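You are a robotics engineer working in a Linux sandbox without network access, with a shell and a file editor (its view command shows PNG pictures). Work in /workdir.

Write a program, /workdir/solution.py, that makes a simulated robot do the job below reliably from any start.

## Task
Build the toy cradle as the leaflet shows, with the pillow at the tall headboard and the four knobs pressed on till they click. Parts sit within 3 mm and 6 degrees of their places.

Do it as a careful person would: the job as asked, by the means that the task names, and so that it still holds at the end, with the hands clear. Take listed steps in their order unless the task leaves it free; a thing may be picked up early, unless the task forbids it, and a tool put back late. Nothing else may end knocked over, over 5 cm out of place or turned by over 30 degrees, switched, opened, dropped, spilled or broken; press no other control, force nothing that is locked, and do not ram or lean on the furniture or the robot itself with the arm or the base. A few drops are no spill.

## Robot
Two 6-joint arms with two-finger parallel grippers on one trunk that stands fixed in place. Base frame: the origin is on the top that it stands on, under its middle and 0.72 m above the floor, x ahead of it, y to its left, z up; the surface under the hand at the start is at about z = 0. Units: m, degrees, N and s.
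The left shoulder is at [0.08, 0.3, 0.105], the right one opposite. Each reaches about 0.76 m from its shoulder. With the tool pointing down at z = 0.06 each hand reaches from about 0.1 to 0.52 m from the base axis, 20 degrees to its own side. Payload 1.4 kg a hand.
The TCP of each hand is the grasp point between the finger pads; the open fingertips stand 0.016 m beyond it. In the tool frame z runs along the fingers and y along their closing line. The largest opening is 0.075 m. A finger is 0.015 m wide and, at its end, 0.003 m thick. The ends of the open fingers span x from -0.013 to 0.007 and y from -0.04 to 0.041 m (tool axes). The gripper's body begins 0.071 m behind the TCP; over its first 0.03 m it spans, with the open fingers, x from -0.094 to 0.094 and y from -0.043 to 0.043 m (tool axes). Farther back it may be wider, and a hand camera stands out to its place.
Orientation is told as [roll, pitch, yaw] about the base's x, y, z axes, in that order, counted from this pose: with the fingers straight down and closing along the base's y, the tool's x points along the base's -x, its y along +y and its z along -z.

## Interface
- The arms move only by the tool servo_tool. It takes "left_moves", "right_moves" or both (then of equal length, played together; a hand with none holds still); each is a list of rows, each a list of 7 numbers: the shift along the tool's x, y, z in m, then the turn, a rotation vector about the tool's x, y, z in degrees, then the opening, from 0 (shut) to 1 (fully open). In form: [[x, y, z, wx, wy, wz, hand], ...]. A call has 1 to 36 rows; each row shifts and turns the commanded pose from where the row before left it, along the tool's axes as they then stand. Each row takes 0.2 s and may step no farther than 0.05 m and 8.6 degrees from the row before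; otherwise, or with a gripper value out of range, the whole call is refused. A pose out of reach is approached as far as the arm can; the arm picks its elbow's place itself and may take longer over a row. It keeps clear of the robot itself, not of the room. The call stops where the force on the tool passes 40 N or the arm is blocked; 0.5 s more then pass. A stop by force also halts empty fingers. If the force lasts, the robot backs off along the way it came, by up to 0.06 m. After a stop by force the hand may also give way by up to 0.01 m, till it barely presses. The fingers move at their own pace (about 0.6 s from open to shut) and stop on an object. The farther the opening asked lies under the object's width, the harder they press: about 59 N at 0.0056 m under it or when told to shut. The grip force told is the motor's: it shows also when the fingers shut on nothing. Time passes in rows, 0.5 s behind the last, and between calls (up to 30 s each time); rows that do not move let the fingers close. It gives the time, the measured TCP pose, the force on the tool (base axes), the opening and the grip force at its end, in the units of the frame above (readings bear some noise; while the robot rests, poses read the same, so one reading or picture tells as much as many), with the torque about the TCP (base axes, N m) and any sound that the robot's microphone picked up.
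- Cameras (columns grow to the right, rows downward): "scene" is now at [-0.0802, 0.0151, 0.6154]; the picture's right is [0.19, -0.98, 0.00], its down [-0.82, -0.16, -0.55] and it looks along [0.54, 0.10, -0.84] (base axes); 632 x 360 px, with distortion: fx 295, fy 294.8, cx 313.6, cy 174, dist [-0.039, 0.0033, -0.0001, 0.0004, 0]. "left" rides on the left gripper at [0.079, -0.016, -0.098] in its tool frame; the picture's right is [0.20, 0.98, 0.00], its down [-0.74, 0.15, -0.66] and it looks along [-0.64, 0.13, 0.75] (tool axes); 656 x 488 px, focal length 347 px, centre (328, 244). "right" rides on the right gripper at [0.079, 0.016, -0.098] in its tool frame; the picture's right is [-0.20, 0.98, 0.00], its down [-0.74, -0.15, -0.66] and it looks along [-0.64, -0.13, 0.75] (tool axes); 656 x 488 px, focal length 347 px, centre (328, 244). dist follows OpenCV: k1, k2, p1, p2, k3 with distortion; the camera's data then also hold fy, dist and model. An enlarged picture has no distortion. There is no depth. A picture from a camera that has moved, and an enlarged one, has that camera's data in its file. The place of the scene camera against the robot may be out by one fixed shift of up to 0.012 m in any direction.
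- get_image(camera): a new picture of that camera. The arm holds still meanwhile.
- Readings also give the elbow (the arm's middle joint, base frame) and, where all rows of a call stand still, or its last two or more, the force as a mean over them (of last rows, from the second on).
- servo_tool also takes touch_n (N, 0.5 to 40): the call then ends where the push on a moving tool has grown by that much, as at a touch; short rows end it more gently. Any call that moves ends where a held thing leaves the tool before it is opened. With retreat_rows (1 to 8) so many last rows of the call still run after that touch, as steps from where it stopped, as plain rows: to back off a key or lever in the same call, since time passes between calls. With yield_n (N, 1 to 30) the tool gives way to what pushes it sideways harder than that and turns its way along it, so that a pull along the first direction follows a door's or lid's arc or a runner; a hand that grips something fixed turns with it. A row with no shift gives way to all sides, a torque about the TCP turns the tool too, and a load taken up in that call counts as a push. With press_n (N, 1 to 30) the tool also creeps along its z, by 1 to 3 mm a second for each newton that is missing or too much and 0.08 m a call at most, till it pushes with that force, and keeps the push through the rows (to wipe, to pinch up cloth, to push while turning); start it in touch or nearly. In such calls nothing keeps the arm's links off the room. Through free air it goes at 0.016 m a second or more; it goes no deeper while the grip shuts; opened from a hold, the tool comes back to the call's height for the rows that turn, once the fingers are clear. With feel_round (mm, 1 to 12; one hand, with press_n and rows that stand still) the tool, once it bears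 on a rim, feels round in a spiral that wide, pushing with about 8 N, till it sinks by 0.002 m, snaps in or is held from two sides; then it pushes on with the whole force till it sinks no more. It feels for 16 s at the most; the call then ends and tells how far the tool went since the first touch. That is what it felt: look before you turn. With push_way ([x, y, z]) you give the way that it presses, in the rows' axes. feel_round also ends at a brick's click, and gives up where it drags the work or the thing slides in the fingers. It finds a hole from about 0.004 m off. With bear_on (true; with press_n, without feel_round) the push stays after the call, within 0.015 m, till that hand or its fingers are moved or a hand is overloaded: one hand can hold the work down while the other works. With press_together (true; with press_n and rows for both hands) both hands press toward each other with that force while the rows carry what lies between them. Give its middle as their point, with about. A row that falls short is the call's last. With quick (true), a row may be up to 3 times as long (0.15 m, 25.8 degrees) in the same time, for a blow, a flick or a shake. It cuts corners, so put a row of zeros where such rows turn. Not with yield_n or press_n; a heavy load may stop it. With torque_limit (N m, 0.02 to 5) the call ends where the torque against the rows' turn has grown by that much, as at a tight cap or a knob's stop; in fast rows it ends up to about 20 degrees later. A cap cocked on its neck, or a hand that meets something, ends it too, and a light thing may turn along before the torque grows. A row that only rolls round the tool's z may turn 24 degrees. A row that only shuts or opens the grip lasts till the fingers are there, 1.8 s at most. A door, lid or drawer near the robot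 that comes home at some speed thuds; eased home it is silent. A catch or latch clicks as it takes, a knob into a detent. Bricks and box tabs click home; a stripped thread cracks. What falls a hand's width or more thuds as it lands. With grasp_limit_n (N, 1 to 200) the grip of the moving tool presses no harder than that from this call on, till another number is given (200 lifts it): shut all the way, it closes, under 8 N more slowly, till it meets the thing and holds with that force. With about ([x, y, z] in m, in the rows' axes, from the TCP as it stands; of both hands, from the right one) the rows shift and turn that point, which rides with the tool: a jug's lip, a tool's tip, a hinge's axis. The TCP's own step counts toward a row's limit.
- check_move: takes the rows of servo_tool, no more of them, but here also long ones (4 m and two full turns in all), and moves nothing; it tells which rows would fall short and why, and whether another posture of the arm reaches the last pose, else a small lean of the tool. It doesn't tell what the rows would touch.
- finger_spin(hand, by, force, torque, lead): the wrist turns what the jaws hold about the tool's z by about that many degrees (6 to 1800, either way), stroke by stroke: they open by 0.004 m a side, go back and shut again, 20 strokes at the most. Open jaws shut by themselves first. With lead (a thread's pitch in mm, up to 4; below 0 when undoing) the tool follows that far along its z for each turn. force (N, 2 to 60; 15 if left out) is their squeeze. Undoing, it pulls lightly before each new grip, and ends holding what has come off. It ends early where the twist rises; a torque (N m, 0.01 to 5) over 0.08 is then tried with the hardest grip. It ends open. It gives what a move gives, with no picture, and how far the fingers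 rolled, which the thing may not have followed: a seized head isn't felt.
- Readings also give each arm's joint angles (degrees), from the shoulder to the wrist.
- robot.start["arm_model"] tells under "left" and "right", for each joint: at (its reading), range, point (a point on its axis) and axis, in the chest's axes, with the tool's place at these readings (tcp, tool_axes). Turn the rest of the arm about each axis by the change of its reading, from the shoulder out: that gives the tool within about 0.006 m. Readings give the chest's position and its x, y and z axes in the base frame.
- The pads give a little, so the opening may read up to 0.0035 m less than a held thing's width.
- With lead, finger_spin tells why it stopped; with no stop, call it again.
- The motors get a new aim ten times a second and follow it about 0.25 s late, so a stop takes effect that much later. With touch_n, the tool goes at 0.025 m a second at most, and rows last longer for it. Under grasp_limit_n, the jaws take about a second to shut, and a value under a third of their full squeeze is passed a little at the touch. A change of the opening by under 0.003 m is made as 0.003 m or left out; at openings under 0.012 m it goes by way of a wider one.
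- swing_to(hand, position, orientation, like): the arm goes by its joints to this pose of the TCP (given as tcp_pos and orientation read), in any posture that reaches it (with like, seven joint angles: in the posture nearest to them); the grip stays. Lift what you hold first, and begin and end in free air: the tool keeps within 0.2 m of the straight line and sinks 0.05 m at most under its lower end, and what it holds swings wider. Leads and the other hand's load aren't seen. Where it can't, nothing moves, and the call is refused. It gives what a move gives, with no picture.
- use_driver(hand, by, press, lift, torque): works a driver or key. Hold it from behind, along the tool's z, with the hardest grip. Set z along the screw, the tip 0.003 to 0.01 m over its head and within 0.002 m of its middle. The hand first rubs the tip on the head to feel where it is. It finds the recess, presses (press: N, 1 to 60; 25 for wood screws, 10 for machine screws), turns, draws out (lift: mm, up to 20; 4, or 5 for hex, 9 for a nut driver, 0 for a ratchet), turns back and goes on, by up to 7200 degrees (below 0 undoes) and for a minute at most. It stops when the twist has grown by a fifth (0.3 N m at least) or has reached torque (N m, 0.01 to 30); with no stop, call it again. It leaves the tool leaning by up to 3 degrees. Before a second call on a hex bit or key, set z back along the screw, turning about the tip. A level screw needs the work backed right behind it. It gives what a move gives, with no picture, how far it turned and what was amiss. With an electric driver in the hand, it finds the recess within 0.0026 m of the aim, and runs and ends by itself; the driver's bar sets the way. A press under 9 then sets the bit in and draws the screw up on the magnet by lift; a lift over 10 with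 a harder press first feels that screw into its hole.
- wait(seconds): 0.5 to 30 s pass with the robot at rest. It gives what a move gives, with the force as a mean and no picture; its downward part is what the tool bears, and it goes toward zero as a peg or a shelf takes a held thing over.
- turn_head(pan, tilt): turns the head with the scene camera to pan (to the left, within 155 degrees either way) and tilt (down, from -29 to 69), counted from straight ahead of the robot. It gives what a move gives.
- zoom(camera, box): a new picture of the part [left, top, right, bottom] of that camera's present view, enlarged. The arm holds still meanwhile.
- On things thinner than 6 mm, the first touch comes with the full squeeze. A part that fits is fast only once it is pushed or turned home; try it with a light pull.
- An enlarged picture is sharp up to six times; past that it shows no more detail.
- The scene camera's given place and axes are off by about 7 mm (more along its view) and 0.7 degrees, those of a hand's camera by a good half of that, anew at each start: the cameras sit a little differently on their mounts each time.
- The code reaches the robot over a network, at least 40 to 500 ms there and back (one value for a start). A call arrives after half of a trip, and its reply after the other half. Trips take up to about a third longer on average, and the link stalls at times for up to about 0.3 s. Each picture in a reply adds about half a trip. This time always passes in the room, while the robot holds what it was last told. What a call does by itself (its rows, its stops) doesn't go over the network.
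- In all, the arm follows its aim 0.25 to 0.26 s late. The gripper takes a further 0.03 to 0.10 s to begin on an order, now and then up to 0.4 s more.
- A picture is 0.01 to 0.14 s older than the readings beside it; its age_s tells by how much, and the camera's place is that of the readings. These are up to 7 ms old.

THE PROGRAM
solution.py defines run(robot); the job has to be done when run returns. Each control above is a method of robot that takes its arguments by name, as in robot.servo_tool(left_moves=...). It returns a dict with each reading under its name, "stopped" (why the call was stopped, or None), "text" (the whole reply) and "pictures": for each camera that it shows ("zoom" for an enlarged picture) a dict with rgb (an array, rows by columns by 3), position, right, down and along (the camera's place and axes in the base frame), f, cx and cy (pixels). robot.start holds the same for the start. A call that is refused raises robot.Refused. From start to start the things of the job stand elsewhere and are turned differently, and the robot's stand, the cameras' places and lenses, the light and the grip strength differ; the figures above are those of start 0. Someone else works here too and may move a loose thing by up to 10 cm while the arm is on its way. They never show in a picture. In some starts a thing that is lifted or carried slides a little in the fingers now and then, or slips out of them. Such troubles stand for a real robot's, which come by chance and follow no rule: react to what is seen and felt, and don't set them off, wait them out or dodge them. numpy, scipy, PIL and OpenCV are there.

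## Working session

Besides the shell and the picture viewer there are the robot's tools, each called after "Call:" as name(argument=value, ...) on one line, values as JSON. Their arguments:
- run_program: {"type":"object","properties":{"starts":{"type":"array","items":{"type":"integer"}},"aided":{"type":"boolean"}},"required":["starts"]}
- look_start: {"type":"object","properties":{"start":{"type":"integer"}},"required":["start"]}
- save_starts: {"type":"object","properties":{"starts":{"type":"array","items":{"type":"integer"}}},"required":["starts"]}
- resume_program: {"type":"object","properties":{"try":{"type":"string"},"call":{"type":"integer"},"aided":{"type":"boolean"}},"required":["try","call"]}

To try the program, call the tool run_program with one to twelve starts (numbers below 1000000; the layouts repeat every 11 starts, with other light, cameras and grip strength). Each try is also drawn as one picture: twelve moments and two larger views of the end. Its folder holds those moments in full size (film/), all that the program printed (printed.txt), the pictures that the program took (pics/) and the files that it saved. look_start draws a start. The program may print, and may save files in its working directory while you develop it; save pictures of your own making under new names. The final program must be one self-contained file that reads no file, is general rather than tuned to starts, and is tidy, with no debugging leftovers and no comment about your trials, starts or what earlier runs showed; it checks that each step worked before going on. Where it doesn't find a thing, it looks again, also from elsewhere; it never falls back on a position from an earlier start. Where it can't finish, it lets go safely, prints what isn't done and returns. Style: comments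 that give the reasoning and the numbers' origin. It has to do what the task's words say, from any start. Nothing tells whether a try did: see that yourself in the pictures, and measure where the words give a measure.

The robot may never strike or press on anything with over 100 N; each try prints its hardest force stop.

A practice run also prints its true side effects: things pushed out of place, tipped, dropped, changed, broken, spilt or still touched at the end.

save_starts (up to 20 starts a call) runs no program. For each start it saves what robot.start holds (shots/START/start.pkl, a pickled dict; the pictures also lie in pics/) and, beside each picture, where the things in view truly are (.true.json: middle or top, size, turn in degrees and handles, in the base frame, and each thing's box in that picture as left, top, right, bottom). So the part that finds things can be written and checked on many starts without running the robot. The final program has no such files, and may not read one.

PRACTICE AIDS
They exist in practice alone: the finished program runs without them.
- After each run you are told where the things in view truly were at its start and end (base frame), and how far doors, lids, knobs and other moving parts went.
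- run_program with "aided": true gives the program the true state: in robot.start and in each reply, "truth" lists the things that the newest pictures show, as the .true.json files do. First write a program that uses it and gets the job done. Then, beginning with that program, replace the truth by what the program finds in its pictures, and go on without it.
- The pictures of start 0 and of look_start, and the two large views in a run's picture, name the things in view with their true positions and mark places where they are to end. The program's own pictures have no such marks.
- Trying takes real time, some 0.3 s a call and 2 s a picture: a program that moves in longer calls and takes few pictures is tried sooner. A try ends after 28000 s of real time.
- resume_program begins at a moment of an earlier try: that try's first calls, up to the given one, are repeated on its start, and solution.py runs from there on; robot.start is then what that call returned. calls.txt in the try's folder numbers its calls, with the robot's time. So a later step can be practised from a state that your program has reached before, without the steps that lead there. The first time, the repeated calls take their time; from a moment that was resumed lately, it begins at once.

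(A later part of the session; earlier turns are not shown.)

```bash
cd /workdir && cat src/e_arm.py src/f_world.py
```

```text
# ---------------------------------------------------------------- moving an arm

# How far each joint's command may stray before friction lets it follow, in degrees, and the joints'
# stiffness in N m a radian; both from the readings as small moves and presses are made.
STICTION = np.array([0.55, 1.1, 0.95, 0.8, 0.7, 0.75])
STIFFNESS = np.array([80, 80, 80, 10, 10, 10])
# With the elbow shaken against the other joints the fingertips stay nearly where they are.
SHAKE = STICTION * [1, 1, -1, 1, 1, 1]
FULL_OPENING, FINGERTIP = 75 * MM, 16 * MM
FIRM, GENTLE = 200, 8
PINCH = np.array([0, 0, 8 * MM])


class Setback(Exception):
    """Something didn't go as planned; looking and planning anew may mend it."""


class DeadEnd(Setback):
    """Even a thorough look has shown no way on."""


class Arm(Placed):
    """An arm's true tool pose is its readings, plus joint offsets and flex, plus a local remainder."""

    REMAINDER = spread(1.2, 0.25)
    # The readings are told to be 2 to 6 degrees off, most of it in the wrist. Flex is in degrees a metre.
    CALIBRATION = np.diag(np.array([1.3, 1.1, 1.3, 2.2, 1.4, 3, 2.5, 2, 3]) ** 2)

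    def __init__(self, robot, hand, belief):
        super().__init__(belief, None, np.eye(4), self.REMAINDER)
        self.robot, self.hand = robot, hand
        belief.set(hand, np.zeros(9), self.CALIBRATION)
        self.camera = Camera(robot, hand, belief, self, camera_mount(hand), spread([3.5, 3.5, 3.5], 0.3))
        self.joints = self.command = self.reading(robot.start)
        self.width = self.opening = robot.start[hand + "_width"]
        self.sag, self.clicks, self.ceiling = np.zeros(6), 0, 0.0

    def reading(self, reply):
        axes = Rotation.from_euler("xyz", reply[self.hand + "_orientation"], degrees=True).as_matrix() @ DOWN
        return inverse(self.hand, frame(axes, reply[self.hand + "_tcp_pos"]))

    def offsets(self, joints):
        """True less read angles; shoulder, elbow and wrist bend with the level length of what they carry."""
        known = self.belief.value[self.hand]
        slopes = (np.cumsum(joints[1:4]) - [0, BEND, 0]) * DEG
        levers = np.cumsum((np.array([UPPER_ARM, FOREARM, 0.15]) * np.sin(slopes))[::-1])[::-1]
        return known[:6] + np.r_[0, known[6:] * (levers - [0.4, 0.3, 0.05]), 0, 0]

    def pose_at(self, joints):
        return forward(self.hand, joints + self.offsets(joints)) @ self.local()

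    def pose(self):
        return self.pose_at(self.joints)

    def aim(self, pose):
        """The readings at which the tool truly has this pose."""
        true = inverse(self.hand, pose @ inv(self.local()))
        return true - self.offsets(true - self.offsets(true))

    def names(self):
        return [self, self.hand]

    def pivot(self):
        return np.zeros(3)

    def bodies(self):
        return gripper(self.pose(), self.width) + links(self.hand, self.joints)

    def note(self, reply, slack):
        """Takes in a reply. What was learnt of the remainder fades over 0.2 m or 60 degrees of travel."""
        joints = self.reading(reply)
        travel = twist(inv(forward(self.hand, self.joints)) @ forward(self.hand, joints))
        keep = math.exp(-norm(travel[:3]) / 0.2 - norm(travel[3:]) / (60 * DEG))
        self.belief.value[self] = untwist(keep * twist(self.local()))
        self.belief.loosen(self, np.diag((1 - keep ** 2) * self.REMAINDER ** 2 + slack ** 2), keep)
        self.joints, self.width = joints, reply[self.hand + "_width"]
        self.clicks += "snap" in reply["text"] or "click" in reply["text"]

    def rows(self, start, end):
        """Rows from one command to another, evenly in the joints, within 35 mm and 7 degrees each."""
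        count = 1
        while True:
            poses = [forward(self.hand, joints) for joints in np.linspace(start, end, count + 1)]
            steps = np.array([twist(inv(a) @ b) for a, b in zip(poses, poses[1:])]) / spread(1000, 1)
            excess = max(np.linalg.norm(steps[:, :3], axis=1).max() / 0.035, np.linalg.norm(steps[:, 3:], axis=1).max() / 7)
            if excess <= 1:
                return [step.tolist() + [min(1.0, self.opening / FULL_OPENING)] for step in steps]
            count = math.ceil(count * excess)

    def play(self, commands, slack=spread(0.7, 0.1), **options):
        """Commands these joint angles in turn. `slack` is how far gear play may leave the tool from its reading."""
        rows = [row for a, b in zip([self.command] + commands, commands) for row in self.rows(a, b)]
        for first in range(0, len(rows), 36):
            reply = self.robot.servo_tool(**{self.hand + "_moves": rows[first:first + 36]}, **options)
            self.note(reply, slack)
            if reply["stopped"]:
                # A stop sets the command to the reading.
                self.command = self.joints
                raise Setback(reply["stopped"])
        self.command = commands[-1]

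    def glide(self, path, pace=90.0):
        """Goes through these readings, each joint's command led by its friction so that the tool keeps to them.

        The joints trail unequally, the more the faster they turn; `pace` limits their degrees a row.
        """
        commands = []
        for start, end in zip([self.joints] + path, path):
            lead = STICTION * np.clip((end - start) / 0.3, -0.8, 0.8)
            commands += list(np.linspace(start, end, 2 + int(np.abs(end - start).max() / pace))[1:] + self.sag + lead)
        self.play(commands + commands[-1:])

    def shake(self, joints, sizes):
        """Rocks the command about these angles, two rows to a side; the joints end up in the middle of their friction."""
        centre = joints + self.sag
        self.play([centre + SHAKE * size * (-1) ** k for k, size in enumerate(sizes) for _ in range(2)] + [centre] * 2,
                  spread(0.25, 0.04))

    def settle(self, joints):
        """Comes to rest at these readings, to about half a millimetre once the sag here is known."""
        self.shake(joints, np.linspace(1.8, 0.5, 14))
        self.sag = self.sag + 0.65 * np.clip(joints - self.joints, -2, 2)

    def raised(self, joints, height):
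        """These readings with the shoulder alone turned to lift the pinch by about `height`."""
        lever = norm(apply(forward(self.hand, joints), PINCH)[:2] - arm_base(self.hand)[:2]) - SHOULDER_OUT
        return joints - [0, height / lever / DEG, 0, 0, 0, 0]

    def lower(self, height):
        """Sinks by the shoulder alone, so friction keeps the other joints just where they have settled.

        If something is in the way, the push ends at about 3 N.
        """
        goal, command = self.raised(self.joints, -height)[1], self.command.copy()
        command[1] = goal + self.sag[1] + 0.5 * STICTION[1]
        for _ in range(4):
            self.play(list(np.linspace(self.command, command, 4)[1:]), spread(0.1, 0.02))
            if goal - self.joints[1] < 0.06:
                break
            command[1] += min(goal - self.joints[1], 0.45)

    def wind_up(self, force):
        """How far the command must lead each joint for the pinch to exert this force and no other."""
        places = [apply(forward(self.hand, self.joints + 0.01 * axis), PINCH) for axis in np.eye(6)]
        levers = (np.array(places) - apply(forward(self.hand, self.joints), PINCH)) / (0.01 * DEG)
        return levers @ force / STIFFNESS / DEG

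    def relax(self):
        self.play([self.joints + self.sag] * 2)

    def open(self, opening):
        self.opening = opening
        self.play([self.command], spread(0.1, 0.02))

    def shut(self, force):
        """The gripper may start 0.5 s late, and a gentle grip closes slowly, so the rows wait for it."""
        self.opening = 0.0
        self.play([self.command] * (4 if force == FIRM else 12), spread(0.1, 0.02), grasp_limit_n=force)


# ---------------------------------------------------------------- finding things and keeping track of them

# Where the boards and spindles stand in the holder, and how many of each part the leaflet lists.
IN_HOLDER = [("headboard", 71.2, 0), ("footboard", 21.1, 0)] + [("spindle", x, y) for x in (-29, -75) for y in (-30, 30)]
ON_TABLE = ["mattress", "rail", "rail", "knob", "knob", "knob", "knob"]
# How a fallen part may lie: its tilt, and which point of its axis is how high above the origin.
# A knob mostly rests on its side, but also on any facet of its head, with the hole up.
LYING = {kind: [shift(z=height * MM) @ frame(ry(tilt)) @ shift(z=-middle * MM) for tilt, middle, height in rests]
         for kind, rests in {"headboard": [(90, 40, 7)], "footboard": [(90, 32, 7)], "spindle": [(90, 33, 7.55)],
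                             "knob": [(87, 12, 10), (120, 13, 11.5), (147, 13, 11.3), (180, 13, 11)]}.items()}
# The 60 turns of an icosahedron; no attitude is farther than 45 degrees from one of them.
ANY_WAY_UP = Rotation.create_group("I").as_matrix()
# Doubts as (x, y, z in mm; about x, y, z in degrees).
IN_ITS_HOLE = spread(0.15, 0.15)
LET_GO = spread([0.6, 0.6, 2.5], [1.5, 1.5, 0.5])
ASKEW = spread([5, 5, 6], [8, 8, 5])
JUST_SPOTTED = spread([8, 8, 0.1], [0.05, 0.05, 5])
TUMBLED = spread([8, 8, 0.1], [0.05, 0.05, 15])
ROCKED = spread([0.5, 0.5, 0.5], [8, 8, 5])
LEANING = spread(12, 18)
NUDGED = spread([3, 3, 0], [0, 0, 2])
SHOVED = spread([15, 15, 0], [0, 0, 10])
SLID = spread([5, 0.3, 5], [1, 10, 1])
# How much of its outline and area must match before a thing counts as found. Many small pink things
# pass for a knob in part, and a leaflet is white against a pale wall.
PROOF = {"knob": 0.85, "leaflet": 0.5}
# The grid on the table in which things are sought.
PLAN_CELL = 0.003
PLAN = np.stack(np.mgrid[-0.02:0.76:PLAN_CELL, -0.75:0.75:PLAN_CELL], -1)


class World:
    """The robot's cameras and arms, and the things they have seen."""

    def __init__(self, robot):
        self.robot, self.belief, self.sought = robot, Belief(), []
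        self.arms = [Arm(robot, hand, self.belief) for hand in SIDE]
        self.told = np.eye(4)
        # Its place is told to be off by 7 mm, more along its view, and a fixed 12 mm at most, and by 0.7 degrees.
        self.scene = Camera(robot, "scene", self.belief, None, self.told, spread([9, 9, 14], 0.6))

    def turn_head(self, pan, tilt):
        """The camera's error turns along with it."""
        self.robot.turn_head(pan=pan, tilt=tilt)
        picture = self.robot.get_image(camera="scene")["pictures"]["scene"]
        axes = Rotation.from_matrix(np.array([picture["right"], picture["down"], picture["along"]]).T).as_matrix()
        told, self.told = self.told, frame(axes, picture["position"])
        self.belief.value[self.scene] = self.told @ inv(told) @ self.scene.local()
        self.scene.loosen(spread(2, 0.2))

    @property
    def things(self):
        return [thing for thing in self.sought if thing.known()]

    def of_kind(self, kind):
        return [thing for thing in self.things if thing.kind == kind]

    def family(self, thing):
        """A thing and the parts that have their proper places on it."""
        return [thing] + [other for other in self.sought if other.parent is thing and (other.seat or thing.kind == "holder")]

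    def bodies(self, but=()):
        return [MAST] + [thing.body() for thing in self.things if thing not in but] + [
            body for arm in self.arms if arm not in but for body in arm.bodies()]

    def occluders(self, camera, but=()):
        """All that may hide something from a camera, which its own housing doesn't."""
        arm = camera.parent
        if not arm:
            return self.bodies(but)
        palm = Body(SHAPES["palm"][:1], arm.pose())
        return self.bodies([arm, *but]) + [palm] + ([] if arm in but else arm.bodies()[:2])

    def measure(self, shot, camera, thing, extra=None):
        """Fits a thing and what sits on it, or an arm's fingers, allowing for the `extra` doubt."""
        kept = self.belief.covariance.copy()
        if extra is not None:
            thing.loosen(extra)
        prior = self.belief.doubt(lambda: inv(camera.pose()) @ thing.pose(), camera.names() + thing.names())
        self.belief.covariance, shot.pose = kept, camera.pose()
        group = [thing] if thing in self.arms else self.family(thing)
        bodies = thing.bodies()[:2] if thing in self.arms else [member.body() for member in group]
        return Fit(shot, bodies, self.occluders(camera, group), thing.pose(), prior)

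    def accept(self, fit, camera, thing, extra=None):
        if extra is not None:
            thing.loosen(extra)
        self.belief.observe(lambda: inv(camera.pose()) @ thing.pose(), camera.names() + thing.names(), fit)

    def see(self, shot, camera, thing, extras=()):
        """Looks for a thing where it is expected, then with each of the wider doubts in turn.

        Returns how well it matches, 0 if it isn't there, or None if too little of it shows to tell.
        """
        best, chosen = self.measure(shot, camera, thing), None
        if len(best.marks) < 20:
            return None
        for extra in extras:
            if best.score() < 0.8 or best.surprise > 4:
                fit = self.measure(shot, camera, thing, extra)
                if fit.beats(best):
                    best, chosen = fit, extra
        if best.score() < 0.5 or best.fill() < 0.6:
            return 0.0
        self.accept(best, camera, thing, chosen)
        return best.score()

    def close_up(self, camera, *things):
        points = np.vstack([member.body().corners() for thing in things for member in self.family(thing)])
        return camera.close_up(points, 0.02)

    def plan_view(self, shot, colour, height, but=()):
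        """A colour's map as seen from above, at some height, without what known things hide."""
        pixels, depth = shot.project(np.dstack([PLAN, np.full(PLAN.shape[:2], height)]))
        image = shot.map(colour).copy()
        for body in self.bodies(but):
            for solid in body.solids:
                corners, ahead = shot.project(apply(body.pose, solid.corners))
                if ahead.min() > 0.05:
                    cv2.fillConvexPoly(image, cv2.convexHull(corners.clip(-9999, 9999).round().astype(np.int32)), 0)
        return lookup(image, pixels) * shot.shows(pixels) * (depth > 0.02)

    def guesses(self, shot, bodies, tops=(), flatten=1, yaws=range(0, 360, 6), weight=1):
        """The level moves that take these bodies to where their colours stand out most, by their scores."""
        patches = {}
        for body in bodies:
            for solid in body.solids:
                if not solid.vague and not solid.detail():
                    patches.setdefault(solid.colour, []).append(apply(body.pose, solid.corners) * flatten)
        views = {colour: weight * self.plan_view(shot, colour, np.mean([np.ptp(c[:, 2]) * 0.7 + c[:, 2].min() for c in patch]), tops)
                 for colour, patch in patches.items()}
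        table = self.plan_view(shot, TABLE, 0)
        half = 6 + int(np.linalg.norm(np.vstack(sum(patches.values(), []))[:, :2], axis=1).max() / PLAN_CELL)
        best, best_yaw = np.full(table.shape, -1.0), np.zeros(table.shape)
        for yaw in yaws:
            masks = {colour: np.zeros((2 * half + 1,) * 2, np.uint8) for colour in patches}
            for colour, patch in patches.items():
                for corners in patch:
                    cells = ((corners @ rz(yaw).T)[:, 1::-1] / PLAN_CELL + half) * 16
                    cv2.fillConvexPoly(masks[colour], cv2.convexHull(cells.astype(np.int32)), 1, shift=4)
            whole = np.maximum.reduce(list(masks.values()))
            ring = cv2.dilate(whole, np.ones((9, 9))) - cv2.dilate(whole, np.ones((3, 3)))
            score = 0.3 * cv2.filter2D(table, -1, ring / ring.sum(dtype=np.float32))
            for colour, mask in masks.items():
                score += cv2.filter2D(views[colour], -1, (mask / mask.sum() - ring / ring.sum()).astype(np.float32)) / len(masks)
            best_yaw[score > best] = yaw
            best = np.maximum(best, score)
        found = {}
        while len(found) < 6 and best.max() > 0.25:
            cell = np.unravel_index(best.argmax(), best.shape)
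            found[best[cell]] = frame(rz(best_yaw[cell]), (*PLAN[cell], 0))
            cv2.circle(best, (int(cell[1]), int(cell[0])), max(7, half // 3), -1, -1)
        return found

    def add(self, kind, parent=None, local=np.eye(4), sigma=JUST_SPOTTED):
        self.sought.append(Thing(self.belief, kind, parent, local, sigma))
        return self.sought[-1]

    def plausible(self, fit, thing):
        """Enough of a thing must show. It can't float, nor lie within the table or a known thing, but for its pegs."""
        points = skin([Body([solid for solid in body.solids if not solid.detail()], body.pose) for body in fit.moved()])
        if len(fit.marks) < 20 or points[:, 2].min() < -4 * MM or fit.exposed(points) < (0.35 if thing.strayed else 0.15):
            return False
        gaps = {other: clearance(points, [other.body()], 0.02) for other in self.things if other is not thing}
        return min(points[:, 2].min(), *gaps.values(), 1) < 12 * MM and all(
            gap >= (-3 if other.kind == thing.kind or other is thing.parent else -8) * MM for other, gap in gaps.items())

    def confirm(self, camera, thing, places, shot=None):
        """Tries a thing at guessed places, each a (parent, poses near each other, doubts) with an enlarged picture of its own.

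        Later doubts must do better. A lost part could lie in many ways, so only a very good match ends the search for it.
        """
        proof, matches = PROOF.get(thing.kind, 0.65), []
        corners = apply(inv(thing.pose()), np.vstack([member.body().corners() for member in self.family(thing)]))
        for parent, poses, doubts in places:
            points = np.vstack([apply(parent.pose() @ pose if parent else pose, corners) for pose in poses])
            picture = shot or camera.close_up(points, 0.02)
            for (rank, doubt), pose in itertools.product(enumerate(doubts), poses):
                thing.put(parent, pose, doubt)
                fit = self.measure(picture, camera, thing)
                score = (fit.support if fit.support < proof else min(fit.support, fit.fill())) - 0.08 * rank
                if score >= proof and self.plausible(fit, thing):
                    # A part has the same outline leaning toward the camera as away; a hole in view decides, or else
                    # the likelier lean. And the more poses are tried, the more easily one matches by chance.
                    score += 0.1 * fit.shows_holes() - 0.02 * (fit.surprise + math.log(len(poses)))
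                    matches.append((score, fit, parent, pose, doubt))
            if any(match[0] > 0.8 + 0.1 * match[1].shows_holes() or not thing.strayed for match in matches):
                break
        _, fit, parent, pose, doubt = max(matches, key=lambda match: match[0], default=(0, None, None, np.eye(4), JUST_SPOTTED))
        thing.found = bool(matches)
        thing.put(parent, pose, doubt)
        if thing.found:
            self.accept(fit, camera, thing)
        return thing.found

    def seek(self, camera, overview, thing):
        """Finds a thing anew, with all that sits on it."""
        overview.pose = camera.pose()
        if thing.strayed:
            return self.confirm(camera, thing, self.hideouts(overview, thing))
        bodies = [member.body().moved(inv(thing.pose())) for member in self.family(thing)]
        if thing.kind == "leaflet":
            # A leaflet faces the robot, and only its lower part has the table to both sides.
            poses = self.guesses(overview, bodies, (), [0.7, 1, 0], range(-42, 43, 6)).values()
            return self.confirm(camera, thing, [(None, [pose], [JUST_SPOTTED + SHOVED]) for pose in poses], overview)
        # From afar the two ends of a thing look much alike.
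        turns = (0, 180) if len(bodies) > 1 or thing.kind == "mattress" else (0,)
        return self.confirm(camera, thing, [(None, [pose @ frame(rz(turn)) for turn in turns], [JUST_SPOTTED])
                                            for pose in self.guesses(overview, bodies).values()])

    def hideouts(self, overview, thing):
        """The places where a lost part may be, the likeliest first.

        It may be back where it was or hang cocked there, or lie upright or on its side on the table or on
        a flat thing. Near where it was lost it may also lean on something, any way up.
        """
        for parent, local in thing.haunts:
            if parent is None or parent.found:
                yield parent, [local], [LET_GO, ASKEW]
                cocked = [frame(rz(turn) @ ry(30) @ rz(-turn), (0, 0, 5 * MM)) for turn in range(0, 360, 60)]
                yield parent, [local @ tilt for tilt in cocked], [ASKEW]
        near = np.exp(-((PLAN - thing.lost_at[:2, 3]) ** 2).sum(2) / 0.15 ** 2).astype(np.float32)
        rests = LYING.get(thing.kind, []) + ([np.eye(4)] if thing.kind in ON_TABLE else [])
        tops, spots = [top for top in self.things if top.kind in ("holder", "floor", "mattress")], {}
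        levels = [(None, 0)] + [(top, apply(top.pose(), top.solids[0].corners)[:, 2].max()) for top in tops]
        # A rail is long enough to lie across the tops of the boards.
        levels += [(top, 0.1) for top in tops if (top.kind, thing.kind) == ("floor", "rail")]
        for top, level in levels:
            lift = shift(z=level)
            guesses = self.guesses(overview, [Body(thing.solids, lift @ rests[0])], tops if top else (), weight=1 + near)
            for score, pose in guesses.items():
                # Only on the table does the blue around a part add to its score.
                if not top or (np.abs((inv(top.pose()) @ pose)[:2, 3]) < top.solids[0].high[:2] + 5 * MM).all():
                    spots[score + 0.3 * bool(top)] = pose @ lift
        turns = [frame(rz(turn)) for turn in range(0, 360, 45 if thing.kind == "knob" else 180)]
        for score in sorted(spots, reverse=True)[:6]:
            yield None, [spots[score] @ turn @ rest for rest in rests for turn in turns], [
                TUMBLED + ROCKED * (thing.kind == "knob"), TUMBLED + ASKEW]
        corners = Body(thing.solids, np.eye(4)).corners()
        unlike = [other for other in self.things if other.colour() != thing.colour()]
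        for height in (0.045, 0.02, 0.08):
            patches = cv2.GaussianBlur(near * self.plan_view(overview, thing.colour(), height, unlike), (0, 0),
                                       norm(np.ptp(corners, axis=0)) / 6 / PLAN_CELL)
            if patches.max() > 0.1:
                middle = [*PLAN.reshape(-1, 2)[patches.argmax()], height]
                yield None, [frame(axes, middle) @ shift(*-(corners.min(0) + corners.max(0)) / 2) for axes in ANY_WAY_UP], [LEANING]
```

```bash
cd /workdir && cat src/g_plan.py
```

```text
# ---------------------------------------------------------------- planning

class Grip:
    """A way to hold a part: the tool's pose in the part's frame, and the openings before and after closing."""

    def __init__(self, hold, width, cost, opening, force):
        self.hold, self.width, self.cost, self.opening, self.force = hold, width, cost, opening, force
        self.parting = opening if force == FIRM else width + 4 * MM

    def from_above(self):
        return self.hold[2, 2] < -0.7

    def holds(self, width):
        """Whether an opening means that the part is between the fingers; pads give 3.5 mm, foam by a third."""
        return (self.width - 4.5 * MM if self.force == FIRM else 0.3 * self.width) < width < self.width + 2 * MM


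def grips(point, yaws, width, cost=0.0, room=18, force=FIRM):
    """Grips with the fingertips at `point`. The wedge-shaped fingers stand upright at a tilt of 20 degrees."""
    return [Grip(tool(np.array(point) * MM, yaw, tilt) @ shift(z=-FINGERTIP), width * MM, cost + ((tilt - 18) / 22) ** 2,
                 (width + room) * MM, force)
            for yaw in yaws for tilt in range(-20, 41, 10)]


def steep_grips(point, yaws, width, room=18, tilts=(-80, -70, -60, -50, 55, 60, 70, 90, 110)):
    """Grips for a part on its side, 3 mm past its axis.

    The hand clears the table at tilts from -35 to 40 degrees, so those near 55 and -50 here can also stand it up.
    """
    return [Grip(tool(np.array(point) * MM, yaw, tilt) @ shift(z=3 * MM - FINGERTIP), width * MM, 5, (width + room) * MM, FIRM)
            for yaw in yaws for tilt in tilts]


PEG_GRIPS = [grip for y in (-45, 45) for grip in grips((0, y, 73), range(0, 360, 45), 6.6, 4)
             + steep_grips((0, y, 76), (0, 180), 6.6, 10)]
GRIPS = {
    "headboard": grips((0, 0, 63), (90, 270), 7) + PEG_GRIPS,
    "footboard": grips((0, 0, 33), (90, 270), 7) + PEG_GRIPS,
    "spindle": grips((0, 0, 29), (0,), 15) + steep_grips((0, 0, 36), (0,), 15),
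    # With the pillow far from the hand's camera, it is hard to see where the mattress ends.
    "mattress": [grip for x in (-10, -5, 0, 5, 10) for yaw, cost in ((0, 1.2), (180, 0))
                 for grip in grips((x, 0, 7), (yaw,), 58, cost + abs(x) / 50, 16, GENTLE)]
    + grips((53, 0, 20.5), (90, 270), 34, 3, force=GENTLE) + grips((53, 0, 20.5), (0, 180), 46, 3, force=GENTLE),
    "rail": [grip for x in (-40, 0, 40) for grip in grips((x, 0, 3.5), (0, 180), 16, abs(x) / 30)],
    # A knob on its head is first laid on its side. In a corner, one on its side may have to be taken by its ends.
    "knob": grips((0, 0, 9.5), (0,), 20) + steep_grips((0, 0, 15), (0,), 20)
    + steep_grips((0, 0, 15), (0,), 20, tilts=(-150, -135, -120, -100, 125, 140, 155))
    + [Grip(inv(LYING["knob"][0]) @ grip.hold, grip.width, grip.cost, grip.opening, FIRM) for grip in grips((0, 0, 4), (90, 270), 24, 6)],
}
STROKES = [grip for x in (-15, 0) for grip in grips((x, 0, 16), range(0, 360, 45), 0, -x / 30, room=10)]
# The turns about its z that leave a part as it was, and how far it slides over pegs or into holes.
SPINS = {"headboard": (0, 180), "footboard": (0, 180), "spindle": range(0, 360, 15), "mattress": (0,), "rail": (0, 180),
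         "knob": range(0, 360, 15)}
TURNED = ("spindle", "knob")
ENTRY = {"headboard": 11 * MM, "footboard": 11 * MM, "spindle": 11 * MM, "mattress": 0.0, "rail": 19 * MM, "knob": 9 * MM}
# The other toy's parts are not modelled; they are all lower than this.
CLUTTER = 0.05


def ranked(options):
    """Those of some (cost, ...) options that are possible, the cheapest first."""
    return sorted((option for option in options if option[0] < math.inf), key=lambda option: option[0])


def strain(arm, pose):
    """A cost for joints near their ends, a wrist far from straight and a long reach, where the arm settles poorly.

    The pose must allow a lift of 15 mm.
    """
    offsets = arm.belief.value[arm.hand][:6]
    joints = inverse(arm.hand, pose) - offsets
    margin = leeway(joints)
    if margin > 2:
        margin = min(margin, leeway(inverse(arm.hand, shift(z=15 * MM) @ pose) - offsets))
    if margin <= 2:
        return math.inf
    reach = norm(pose[:2, 3] - arm_base(arm.hand)[:2])
    return (max(0, 22 - margin) / 12) ** 2 + ((joints[4] - 90) / 35) ** 2 + (joints[5] / 80) ** 2 + (max(0, reach - 0.38) / 0.2) ** 2


def stooping(pose, opening):
    """A cost for a hand whose body comes low over the clutter; infinite if it meets the table."""
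    low = [body.corners()[:, 2].min() for body in gripper(pose, opening)]
    return math.inf if min(low) < 0.5 * MM or low[2] < 0.012 else (max(0, CLUTTER - low[2]) / 0.02) ** 2


def nearness(gap, least, ample):
    """A cost for a gap: none if it is ample, infinite under the least."""
    return math.inf if gap < least else 3 * (max(0, ample - gap) / (ample - least)) ** 2


def column(arm, pose, rise):
    """Readings from a pose straight up; where the arm can't go straight, the shoulder swings it up."""
    path, height = [arm.aim(pose)], 0.0
    while height < rise - 1e-6:
        stride = min(6 * MM + height / 3, 20 * MM, rise - height)
        joints = arm.aim(shift(z=stride) @ arm.pose_at(path[-1]))
        path.append(joints if leeway(joints) > 1 else arm.raised(path[-1], stride))
        height += stride
    return path


def stance(arm, bearing, radius, height, tilt):
    """Readings with the hand at a bearing from its shoulder, counted outward."""
    yaw = SIDE[arm.hand] * bearing
    return arm.aim(tool(arm_base(arm.hand) * [1, 1, 0] + rz(yaw) @ [radius, 0, height], yaw, tilt))


class Station:
    """One end of a move: the poses that a part may have there, each with a cost, among the other things."""

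    def __init__(self, planner, thing, pose, placing):
        self.planner, self.thing, self.pose, self.placing, self.known = planner, thing, pose, placing, {}
        # The fingers can't follow the mattress all the way down between the spindles.
        drops = range(0, 32, 4) if placing and thing.kind == "mattress" else (0,)
        self.poses = [(drop / 20, shift(z=drop * MM) @ pose @ frame(rz(spin))) for spin in SPINS[thing.kind] for drop in drops]
        self.obstacles = planner.obstacles(thing)
        near = planner.part_points(but=[thing])
        near = near[np.linalg.norm(near[:, :2] - pose[:2, 3], axis=1) < 0.16]
        own = Body(SHAPES[thing.kind], pose).corners()[:, 2]
        self.rise = max(near[:, 2].max(initial=CLUTTER), own.max()) + 0.025 - own.min()

    def options(self, arm, grip):
        """The costs that are quick to reckon. Stood up with the camera above it, a part would hide its own foot."""
        poses = [pose @ grip.hold for _, pose in self.poses]
        return sorted((cost + strain(arm, pose) + self.planner.wariness(arm, pose) + 9 * (self.placing and pose[2, 0] > 0.7), k)
                      for k, ((cost, _), pose) in enumerate(zip(self.poses, poses)))

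    def bound(self, arm, grip):
        return self.options(arm, grip)[0][0]

    def crowding(self, arm, grip, pose):
        """Costs for stooping, and for coming near anything on the way down to a pose."""
        part, opening = Body(SHAPES[self.thing.kind], inv(grip.hold)), grip.parting if self.placing else grip.opening
        hand = gripper(np.eye(4), opening)
        yield stooping(pose, opening)
        path = column(arm, pose, self.rise)
        poses = [arm.pose_at(joints) for joints in path]
        yield nearness(self.obstacles.gap(hand, poses, 6 * MM), MM, 6 * MM)
        # The robot refuses poses that come within about 8 mm of its own foot, upper arm or mast.
        yield nearness(min(Obstacles(links(arm.hand, path[k])[:2] + [MAST]).gap(hand, [poses[k]], 0.02) for k in (0, -1)), 0.01, 0.02)
        if not self.placing:
            yield nearness(Obstacles([part.moved(pose)]).gap(hand, poses, 4 * MM), MM, 4 * MM)
        free = [above for above in poses if above[2, 3] > pose[2, 3] + ENTRY[self.thing.kind] + 6 * MM]
        yield nearness(self.obstacles.gap([part], free, 5 * MM), MM, 5 * MM)

    def best(self, arm, grip):
        """The least cost of this arm and grip here, and the part's pose that has it."""
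        if (arm, grip) not in self.known:
            best = (math.inf, None)
            for cost, k in self.options(arm, grip):
                pose = self.poses[k][1]
                # These are slow to reckon, so they are added only while the pose may still be the best.
                costs = self.crowding(arm, grip, pose @ grip.hold)
                while cost < best[0]:
                    more = next(costs, None)
                    best, cost = ((cost, pose), cost) if more is None else (best, cost + more)
            self.known[arm, grip] = best
        return self.known[arm, grip]

    def ways(self, grips):
        """Every arm with every one of these grips that can be used here, as (cost, arm, grip), the best first."""
        return ranked((grip.cost + self.best(arm, grip)[0], arm, grip) for arm in self.planner.arms for grip in grips)


class Move:
    """A part's way from one station to another in one hand; its cost is infinite if there is none."""

    def __init__(self, source, target):
        self.source, self.target, self.cost = source, target, math.inf
        ways = [(grip.cost, arm, grip) for arm in source.planner.arms for grip in GRIPS[source.thing.kind]]
        bounds = [cost + source.bound(arm, grip) + target.bound(arm, grip) for cost, arm, grip in ways]
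        for k in np.argsort(bounds):
            cost, arm, grip = ways[k]
            if bounds[k] < self.cost and cost + source.best(arm, grip)[0] < self.cost:
                cost += source.best(arm, grip)[0] + target.best(arm, grip)[0]
                if cost < self.cost:
                    self.cost, self.arm, self.grip = cost, arm, grip


class Planner(World):
    def __init__(self, robot):
        super().__init__(robot)
        self.tried = []

    def wariness(self, arm, pose):
        """A cost for poses like those already tried for the seat at hand, so that other ways get their turn."""
        changes = [twist(inv(pose) @ before) for other, before in self.tried if other is arm]
        return sum(0.8 * math.exp(-(norm(change[:3]) / 0.03) ** 2 - (norm(change[3:]) / (20 * DEG)) ** 2) for change in changes)

    def part_points(self, but):
        return skin([thing.body() for thing in self.things if thing.kind != "leaflet" and thing not in but])

    def obstacles(self, thing):
        """All but the thing and the arms, of which only the feet count, as the other arm makes way."""
        return Obstacles(self.bodies([thing, *self.arms]) + [links(arm.hand, arm.joints)[0] for arm in self.arms])

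    def in_hand(self, arm):
        return next((thing for thing in self.things if thing.parent is arm), None)

    def route(self, arm, goal):
        """The shortest of some paths, lifted or drawn in at either end, that keeps 20 mm clear if any does."""
        start, thing = arm.joints, self.in_hand(arm)
        load = gripper(np.eye(4), max(arm.width, arm.opening)) + ([Body(SHAPES[thing.kind], thing.local())] if thing else [])
        obstacles, corners = self.obstacles(thing), np.vstack([body.corners() for body in load])

        def gap(path):
            poses = [arm.pose_at(joints) for a, b in zip(path, path[1:])
                     for joints in np.linspace(a, b, 2 + int(np.abs(b - a).max() / 3))]
            return obstacles.gap(load, poses, min(0.02, min(apply(pose, corners)[:, 2].min() for pose in poses) - CLUTTER))

        def ways_out(joints):
            lifted = arm.raised(joints, 0.05)
            drawn_in = [stance(arm, -joints[0], radius, 0.24, 25) * [1, 1, 1, 1, 1, 0] + joints * [0, 0, 0, 0, 0, 1]
                        for radius in (0.28, 0.2)]
            return [[], [lifted]] + [[via] for via in drawn_in] + [[lifted, via] for via in drawn_in]

        paths = [[start] + out + into[::-1] + [goal] for out in ways_out(start) for into in ways_out(goal)]
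        paths.sort(key=lambda path: np.abs(np.diff(path, axis=0)).max(1).sum())
        wanted, best = min(gap([start, start]), gap([goal, goal])) - MM, (-math.inf, None)
        for path in paths:
            best = max(best, (gap(path), path), key=lambda option: option[0])
            if best[0] >= wanted:
                break
        if best[0] < min(wanted, 5 * MM):
            raise Setback("no clear way for the arm")
        return best[1][1:]

    def stroking(self, thing, pose, way):
        """The best (cost, arm, grip) for a stroke along `way` over the mattress, with room to sink 4 mm into it."""
        obstacles, hand = self.obstacles(thing), gripper(np.eye(4), STROKES[0].opening)
        sweep = [shift(*side * way / 2 + [0, 0, height * MM]) @ pose for side in (-1, 1) for height in range(-4, 100, 8)]
        best = (math.inf, None, None)
        for cost, arm, grip in ranked((grip.cost + strain(arm, pose @ grip.hold) + self.wariness(arm, pose @ grip.hold), arm, grip)
                                      for arm in self.arms for grip in STROKES):
            if cost < best[0]:
                cost += 2 * nearness(obstacles.gap(hand, [at @ grip.hold for at in sweep], 0.01), 2 * MM, 0.01)
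                best = min(best, (cost, arm, grip), key=lambda option: option[0])
        return best

    def free_spots(self, kind, rest, overview):
        """The level moves that leave a part at rest with 12 mm of bare table around it."""
        overview.pose = self.scene.pose()
        blue = (self.plan_view(overview, TABLE, 0) > 0.3).astype(np.uint8)
        room = cv2.distanceTransform(cv2.morphologyEx(blue, cv2.MORPH_CLOSE, np.ones((3, 3))), cv2.DIST_L2, 3) * PLAN_CELL
        outline = skin([Body(SHAPES[kind], rest)])[::5]
        for (x, y), yaw in itertools.product(PLAN[45:190:7, 90:410:7].reshape(-1, 2), range(0, 360, 30)):
            spot = frame(rz(yaw), (x, y, 0))
            cells = ((apply(spot, outline)[:, :2] - PLAN[0, 0]) / PLAN_CELL).astype(int)
            if room[cells[:, 0], cells[:, 1]].min() > 0.012:
                yield spot

    def stopover(self, thing, ways, targets, overview):
        """The best (cost, arm, grip, pose) for putting a part on the table in one of these ways.

        The cost of taking it on to one of the targets counts too. If no spot allows that, a part that is held
        or has fallen goes to any handy spot, at a high cost; from there, another stopover may be found.
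        """
        kind, spots = thing.kind, []
        legs = [ways] + ([ranked(way for target in targets for way in target.ways(GRIPS[kind]))] if targets else [])
        # A board or spindle may stand on its pegs, but will easily topple.
        upright = (0, np.eye(4)) if kind in ON_TABLE else (12, shift(z=ENTRY[kind]))
        for risk, rest in [upright, *zip((0, 4), LYING.get(kind, []))]:
            turns = [rest @ frame(rz(spin)) for spin in (0, 180) if spin in SPINS[kind]]
            holds = [ranked((cost + stooping(turn @ grip.hold, grip.opening), arm, turn @ grip.hold)
                            for cost, arm, grip in leg for turn in turns)[:10] for leg in legs]
            spots += [(risk + sum(min(cost + strain(arm, spot @ hold) for cost, arm, hold in leg) for leg in holds), risk, spot @ rest)
                      for spot in (self.free_spots(kind, rest, overview) if all(holds) else [])]
        best = (math.inf, None, None, None)
        for bound, risk, pose in ranked(spots)[:60:3]:
            if bound < best[0] - 0.5:
                landing, leaving = Station(self, thing, pose, True), Station(self, thing, pose, False)
                more = risk + min((Move(leaving, target).cost for target in targets), default=0)
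                for cost, arm, grip in ways:
                    if more + cost + landing.bound(arm, grip) < best[0]:
                        best = min(best, (more + cost + landing.best(arm, grip)[0], arm, grip, pose), key=lambda way: way[0])
        if best[0] == math.inf and targets and (thing.held() or thing.lies()):
            cost, *way = self.stopover(thing, ways, (), overview)
            return (cost + 50, *way)
        return best
```

```bash
cd /workdir && sed -n 1,330p src/h_job.py
```

```text
# ---------------------------------------------------------------- the job

class Seat:
    def __init__(self, kind, x, y, z):
        self.kind, self.pose = kind, shift(x * MM, y * MM, z * MM)


# The leaflet's steps 2 to 6: each part's place on the cradle's floor, in mm.
STEPS = [[Seat("headboard", 84, 0, 36)], [Seat("footboard", -84, 0, 36)],
         [Seat("spindle", x, y, 36) for x in (-28, 28) for y in (-45, 45)],
         [Seat("mattress", 0, 0, 36)],
         [Seat("rail", 0, y, 102) for y in (-45, 45)],
         [Seat("knob", x, y, 112) for x in (-84, 84) for y in (-45, 45)]]
# Doubts about a part just gripped (tool axes), and about one just let fall.
GRIPPED = spread([0.7, 0.15, 0.7], [0.3, 1, 0.5])
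LET_FALL = spread([4, 3, 0.1], [0.1, 0.1, 3])
HOVER = 7 * MM
# Let fall between the spindles, the mattress lands this much toward its pillow.
LANDS = 1.2 * MM
# A part sits when it is within this share of what the task allows; the rest is for the error of looking.
SITS = 0.75
# Among the parts the joints turn by at most this many degrees a row, which is about 20 mm a second.
CREEP = 1.0


def key_points(kind):
    """The points of a part that have to meet their places."""
    return np.array({"headboard": [[0, -45, -11], [0, 45, -11]], "footboard": [[0, -45, -11], [0, 45, -11]],
                     "spindle": [[0, 0, -11]], "mattress": [[-40, 0, 0], [40, 0, 0]],
                     "rail": [[-84, 0, 0], [84, 0, 0]], "knob": [[0, 0, 0]]}[kind]) * MM


def differs(thing, before, now, mm, degrees):
    """Whether two poses of a thing lie farther apart than this; a turned part may spin as it likes."""
    change = twist(inv(before) @ now)
    return norm(change[:3]) > mm * MM or norm(change[3:] * [1, 1, thing.kind not in TURNED]) > degrees * DEG


def as_held(thing):
    return Grip(inv(thing.local()), thing.grip.width, 0, thing.grip.opening, thing.grip.force)


def lose(thing):
    """Gives up what was known of a thing's place, so that it is sought anew."""
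    thing.found, thing.strayed, thing.seat, thing.solids = False, thing.kind in GRIPS, None, SHAPES[thing.kind]
    thing.lost_at = thing.pose()
    thing.put(None, thing.lost_at, JUST_SPOTTED)
    return Setback("the " + thing.kind + " isn't where it was")


class Builder(Planner):
    def __init__(self, robot):
        super().__init__(robot)
        # Counts for the seat at hand: setbacks with the present grip, tries that missed the seat, strokes on the mattress.
        self.fumbles = self.misses = self.strokes = 0
        self.floor = self.add("floor")
        self.add("leaflet")
        self.add("leaflet")
        holder = self.add("holder")
        for kind, x, y in IN_HOLDER:
            self.add(kind, holder, shift(x * MM, y * MM, 16 * MM), IN_ITS_HOLE)
        for kind in ON_TABLE:
            self.add(kind)

    # ---- getting about and looking

    def travel(self, arm, goal):
        arm.glide(self.route(arm, goal))

    def park(self, *arms):
        """Out to the side, where an arm neither hides the table nor is in the other's way; with a load, over the table."""
        for arm in arms:
            goal = stance(arm, 65, 0.26, 0.15, 20) if self.in_hand(arm) else stance(arm, 100, 0.38, 0.2, 20)
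            if np.abs(goal - arm.joints).max() > 10:
                self.travel(arm, goal)

    def other(self, arm):
        return self.arms[arm is self.arms[0]]

    def look(self, cameras, things):
        """Updates (thing, wider doubts) pairs from some cameras, the nearest first; gives each one's best match.

        Once a thing has matched well, a poorer view is no reason to doubt its place.
        """
        matches = [None] * len(things)
        for camera in cameras:
            shot = camera.whole() if camera.parent else self.close_up(camera, *[thing for thing, _ in things])
            for k, (thing, doubts) in enumerate(things):
                match = self.see(shot, camera, thing, doubts if (matches[k] or 0) < 0.85 else ())
                matches[k] = matches[k] if match is None else max(match, matches[k] or 0)
        return matches

    def overview(self, camera):
        """A whole picture. The known things in it show how far the camera is off, so that none is taken for a new one."""
        shot = camera.whole()
        for known in self.things:
            if known.parent is None and known.kind != "leaflet":
                self.see(shot, camera, known)
        return shot

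    def find(self, things):
        """Looks for these things from the head, then also from each hand at several bearings."""
        for arm, bearing in [(None, 0)] + [(arm, bearing) for bearing in (65, 15, -40) for arm in self.arms[::-1]]:
            self.park(*[other for other in self.arms if other is not arm])
            if arm:
                self.travel(arm, stance(arm, bearing, 0.19, 0.16, 0))
            for camera in [self.scene] + ([arm.camera] if arm else []):
                overview = self.overview(camera)
                things = [thing for thing in things if not self.seek(camera, overview, thing) and thing.kind != "leaflet"]
                if not things:
                    return

    def inspect(self, thing):
        """Seeks a part afresh from the nearer hand and then measures it from the head, as one view tells its distance poorly."""
        place = thing.body().corners().mean(0)
        arm = min(self.arms, key=lambda arm: norm(place - arm_base(arm.hand)))
        bearing = np.clip(SIDE[arm.hand] * heading(place - arm_base(arm.hand)), -130, 130)

        def squint(joints):
            seen = apply(inv(arm.pose_at(joints) @ arm.camera.local()), place)
            return norm(seen[:2]) / seen[2] if seen[2] > 0 else math.inf

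        self.park(self.other(arm))
        self.travel(arm, min((stance(arm, bearing, radius, 0.19, tilt) for radius, tilt in ((0.19, 0), (0.28, 15), (0.38, 30))),
                             key=squint))
        lose(thing)
        if self.seek(arm.camera, self.overview(arm.camera), thing):
            self.park(arm)
            self.look([self.scene], [(thing, (ROCKED, ASKEW))])

    def survey(self):
        self.turn_head(0, 55)
        for arm in self.arms:
            # The fingers in its own picture tell how the camera sits on the hand.
            self.see(arm.camera.whole(), arm.camera, arm)
            arm.glide(column(arm, arm.pose(), 0.05)[1:] + [stance(arm, 0, 0.28, 0.24, 25)])
        self.find([thing for thing in self.sought if not thing.found])

    # ---- fine positioning

    def home_in(self, arm, goal, points, height, tolerance, look):
        """Settles and looks till the shoulder alone would bring some points of the tool down to their goal.

        `goal` gives the tool's pose from what is known at the time. Returns the height left to sink.
        Each settling scatters anew, by over a millimetre at long reach, so the tolerance widens with each try.
        """
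        for tolerance in np.minimum(tolerance + 0.12 * MM * np.arange(12), tolerance + 0.8 * MM):
            arm.settle(arm.raised(arm.aim(goal()), height))
            look()
            wanted, left = apply(goal(), points), 0.0
            for _ in range(3):
                miss = apply(arm.pose_at(arm.raised(arm.joints, -left)), points) - wanted
                left += miss[:, 2].mean()
            if np.linalg.norm(miss[:, :2], axis=1).max() < tolerance:
                break
        return left

    def descend(self, arm, pose, height):
        """Centres on the column over a pose, then goes down it to some height above the pose."""
        above = shift(z=height) @ pose
        rise = arm.pose()[2, 3] - above[2, 3]
        if rise > 0:
            path = column(arm, pose, rise + height)
            arm.settle(path[-1])
            arm.glide([joints for joints in path[-2::-1] if arm.pose_at(joints)[2, 3] > above[2, 3] + 3 * MM]
                      + [arm.raised(arm.aim(pose), height) if height < 2 * HOVER else arm.aim(above)], CREEP)

    def ascend(self, arm):
        """Goes straight up to where the hand came down from."""
        rise = arm.ceiling - arm.pose()[2, 3]
        if rise > 3 * MM:
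            arm.glide(column(arm, arm.pose(), rise)[1:], CREEP)
        arm.ceiling = 0.0

    def approach(self, arm, pose, rise, landmark):
        """Goes to some height over a pose, and sees whether the thing there has stayed in its place meanwhile.

        The hand's camera alone couldn't tell a thing that someone has moved from an error of the arm in this
        posture. So the head's camera looks first; if the hand's then disagrees, the arm is to blame.
        """
        self.park(self.other(arm))
        self.travel(arm, column(arm, pose, rise)[-1])
        arm.ceiling = pose[2, 3] + rise
        self.tried.append((arm, pose))
        if landmark and self.look([self.scene], [(landmark, (NUDGED, SHOVED))])[0]:
            shot = arm.camera.whole()
            for blame in (0, 0.5, 1):
                self.belief.loosen(arm.hand, blame * arm.CALIBRATION)
                fit = self.measure(shot, arm.camera, landmark)
                if len(fit.marks) < 20 and blame:
                    break
                if fit.score() > 0.8 and fit.surprise < 3 and len(fit.marks) >= 20:
                    return self.accept(fit, arm.camera, landmark)

    # ---- taking a part

    def seize(self, source, arm, grip):
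        thing = source.thing
        planned, base = thing.pose(), thing.parent or thing
        hold = inv(planned) @ source.best(arm, grip)[1] @ grip.hold
        doubts = (NUDGED, SHOVED, ROCKED, ASKEW) if base.strayed or base.lies() else (NUDGED, SHOVED)

        def goal():
            return thing.pose() @ hold

        def look(misses=(0, None)):
            seen = self.look([arm.camera], [(base, doubts)])[0]
            if seen in misses:
                misled, setback = base.strayed, lose(base)
                if misled:
                    # The head's camera would only make the same mistake again.
                    self.seek(arm.camera, self.overview(arm.camera), base)
                raise setback
            if differs(thing, planned, thing.pose(), 12, 8):
                raise Setback("the " + thing.kind + " has moved")
            return seen

        tips = np.array([[0, side * grip.opening / 4, FINGERTIP] for side in (-1, 1)])
        clear = thing.body().corners()[:, 2].max() + 8 * MM - apply(goal(), tips)[:, 2].min()
        arm.opening = grip.opening
        self.approach(arm, planned @ hold, source.rise, base)
        # From high up a part may lie at the picture's edge, and further down behind a finger.
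        seen = look(misses=())
        if not seen:
            self.descend(arm, goal(), (source.rise + clear) / 2)
            seen = look(misses=(0,))
        self.descend(arm, goal(), clear)
        arm.settle(arm.joints)
        look(misses=(0,) if seen else (0, None))
        self.descend(arm, goal(), HOVER)
        arm.lower(self.home_in(arm, goal, tips, HOVER, 0.9 * MM, look))
        base.loosen(NUDGED * (base is not thing))
        self.grasp(arm, thing, grip, hold)

    def pick(self, source, arm, grip):
        self.seize(source, arm, grip)
        self.ascend(arm)
        self.check_hold(arm, source.thing)

    def grasp(self, arm, thing, grip, hold):
        """Shuts the fingers. They centre and square the part; along the pads it stays where it was."""
        off = twist(shift(*-PINCH) @ inv(arm.pose()) @ thing.pose() @ hold @ shift(*PINCH)) * [1, 0, 1, 0, 1, 0]
        arm.shut(grip.force)
        if not grip.holds(arm.width):
            arm.open(grip.opening)
            thing.loosen(NUDGED)
            raise Setback("the fingers didn't close on the " + thing.kind)
        thing.put(arm, shift(*PINCH) @ untwist(off) @ shift(*-PINCH) @ inv(hold), GRIPPED)
        thing.grip, self.fumbles, self.misses, self.strokes = grip, 0, 0, 0
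        if grip.force == GENTLE:
            # The whole foam shrinks along the closing line, toward the fingers.
            scale, pinch = 1 - np.abs(hold[:3, 1]) * (1 - arm.width / grip.width), apply(hold, PINCH)
            thing.solids = [Solid((pinch + (solid.corners - pinch) * scale) / MM, solid.colour) for solid in thing.solids]

    def check_hold(self, arm, thing):
        if not thing.grip.holds(arm.width):
            raise lose(thing)
        if not self.look([arm.camera, self.scene], [(thing, (SLID, 2.5 * SLID, 4 * SLID))])[0]:
            raise Setback("the " + thing.kind + " isn't seen in the hand")

    # ---- putting a part down

    def carry(self, arm, thing, pose, landmark=None):
        """Takes the held part over a pose; gives the turn or height at which it is best put there."""
        target = Station(self, thing, pose, True)
        cost, chosen = target.best(arm, as_held(thing))
        if cost == math.inf:
            raise Setback("the " + thing.kind + " can't be placed as it is held")
        self.approach(arm, chosen @ inv(thing.local()), target.rise - (chosen[2, 3] - pose[2, 3]), landmark)
        return inv(pose) @ chosen

    def release(self, arm, thing, parent, local, doubt):
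        arm.open(thing.grip.parting)
        thing.solids = SHAPES[thing.kind]
        thing.put(parent, local, doubt)
        self.ascend(arm)

    def set_down(self, arm, thing, spot):
        """Puts the held part on the table."""
        pose = spot @ frame(self.carry(arm, thing, spot)[:3, :3])

        def goal():
            return pose @ inv(thing.local())

        def look():
            self.look([arm.camera], [(thing, (SLID, 2.5 * SLID))])

        look()
        self.descend(arm, goal(), 2 * HOVER)
        points = apply(thing.local(), key_points(thing.kind))
        arm.lower(self.home_in(arm, goal, points, 1.5 * HOVER, 2 * MM, look) + MM)
        thing.haunts.append((None, pose))
        self.release(arm, thing, None, pose, NUDGED)
        if not self.look([arm.camera, self.scene], [(thing, (SHOVED,))])[0]:
            raise lose(thing)

    def put_aside(self, thing, targets=()):
        """Frees the hand of a part, if possible where it can be taken on to one of the targets."""
        self.park(*self.arms)
        spot = self.stopover(thing, [(0, thing.parent, as_held(thing))], targets, self.scene.whole())[3]
        if spot is None:
            raise Setback("the " + thing.kind + " can't be put down")
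        self.set_down(thing.parent, thing, spot)

    def fit_in(self, arm, thing, seat):
        """Brings the held part into its seat on the floor, lets go and sees whether it sits."""
        floor, kind, planned, held = self.floor, thing.kind, self.floor.pose(), thing.local()
        turn = self.carry(arm, thing, planned @ seat.pose, floor)
        place = shift(x=-LANDS * (kind == "mattress")) @ seat.pose @ turn

        def goal(height=ENTRY[kind]):
            # After a miss, the aim moves out along a spiral that covers 2 mm around in ten tries.
            aside = rz(137.5 * self.misses) @ [0.7 * MM * math.sqrt(self.misses % 10), 0, 0]
            return floor.pose() @ shift(*aside[:2], height) @ place @ inv(thing.local())

        def height():
            return (inv(floor.pose() @ place) @ thing.pose())[2, 3]

        def look():
            if not thing.grip.holds(arm.width):
                raise lose(thing)
            floor_seen, part_seen = self.look([arm.camera, self.scene], [(floor, (NUDGED, SHOVED)), (thing, (SLID, 2.5 * SLID))])
            if not floor_seen:
                raise lose(floor)
            if differs(floor, planned, floor.pose(), 12, 6):
                raise Setback("the cradle has moved")
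            # The way down was only checked for the part as it was held then.
            if part_seen == 0 or differs(thing, held, thing.local(), 5, 4):
                raise Setback("the " + kind + " has slid in the fingers")
```

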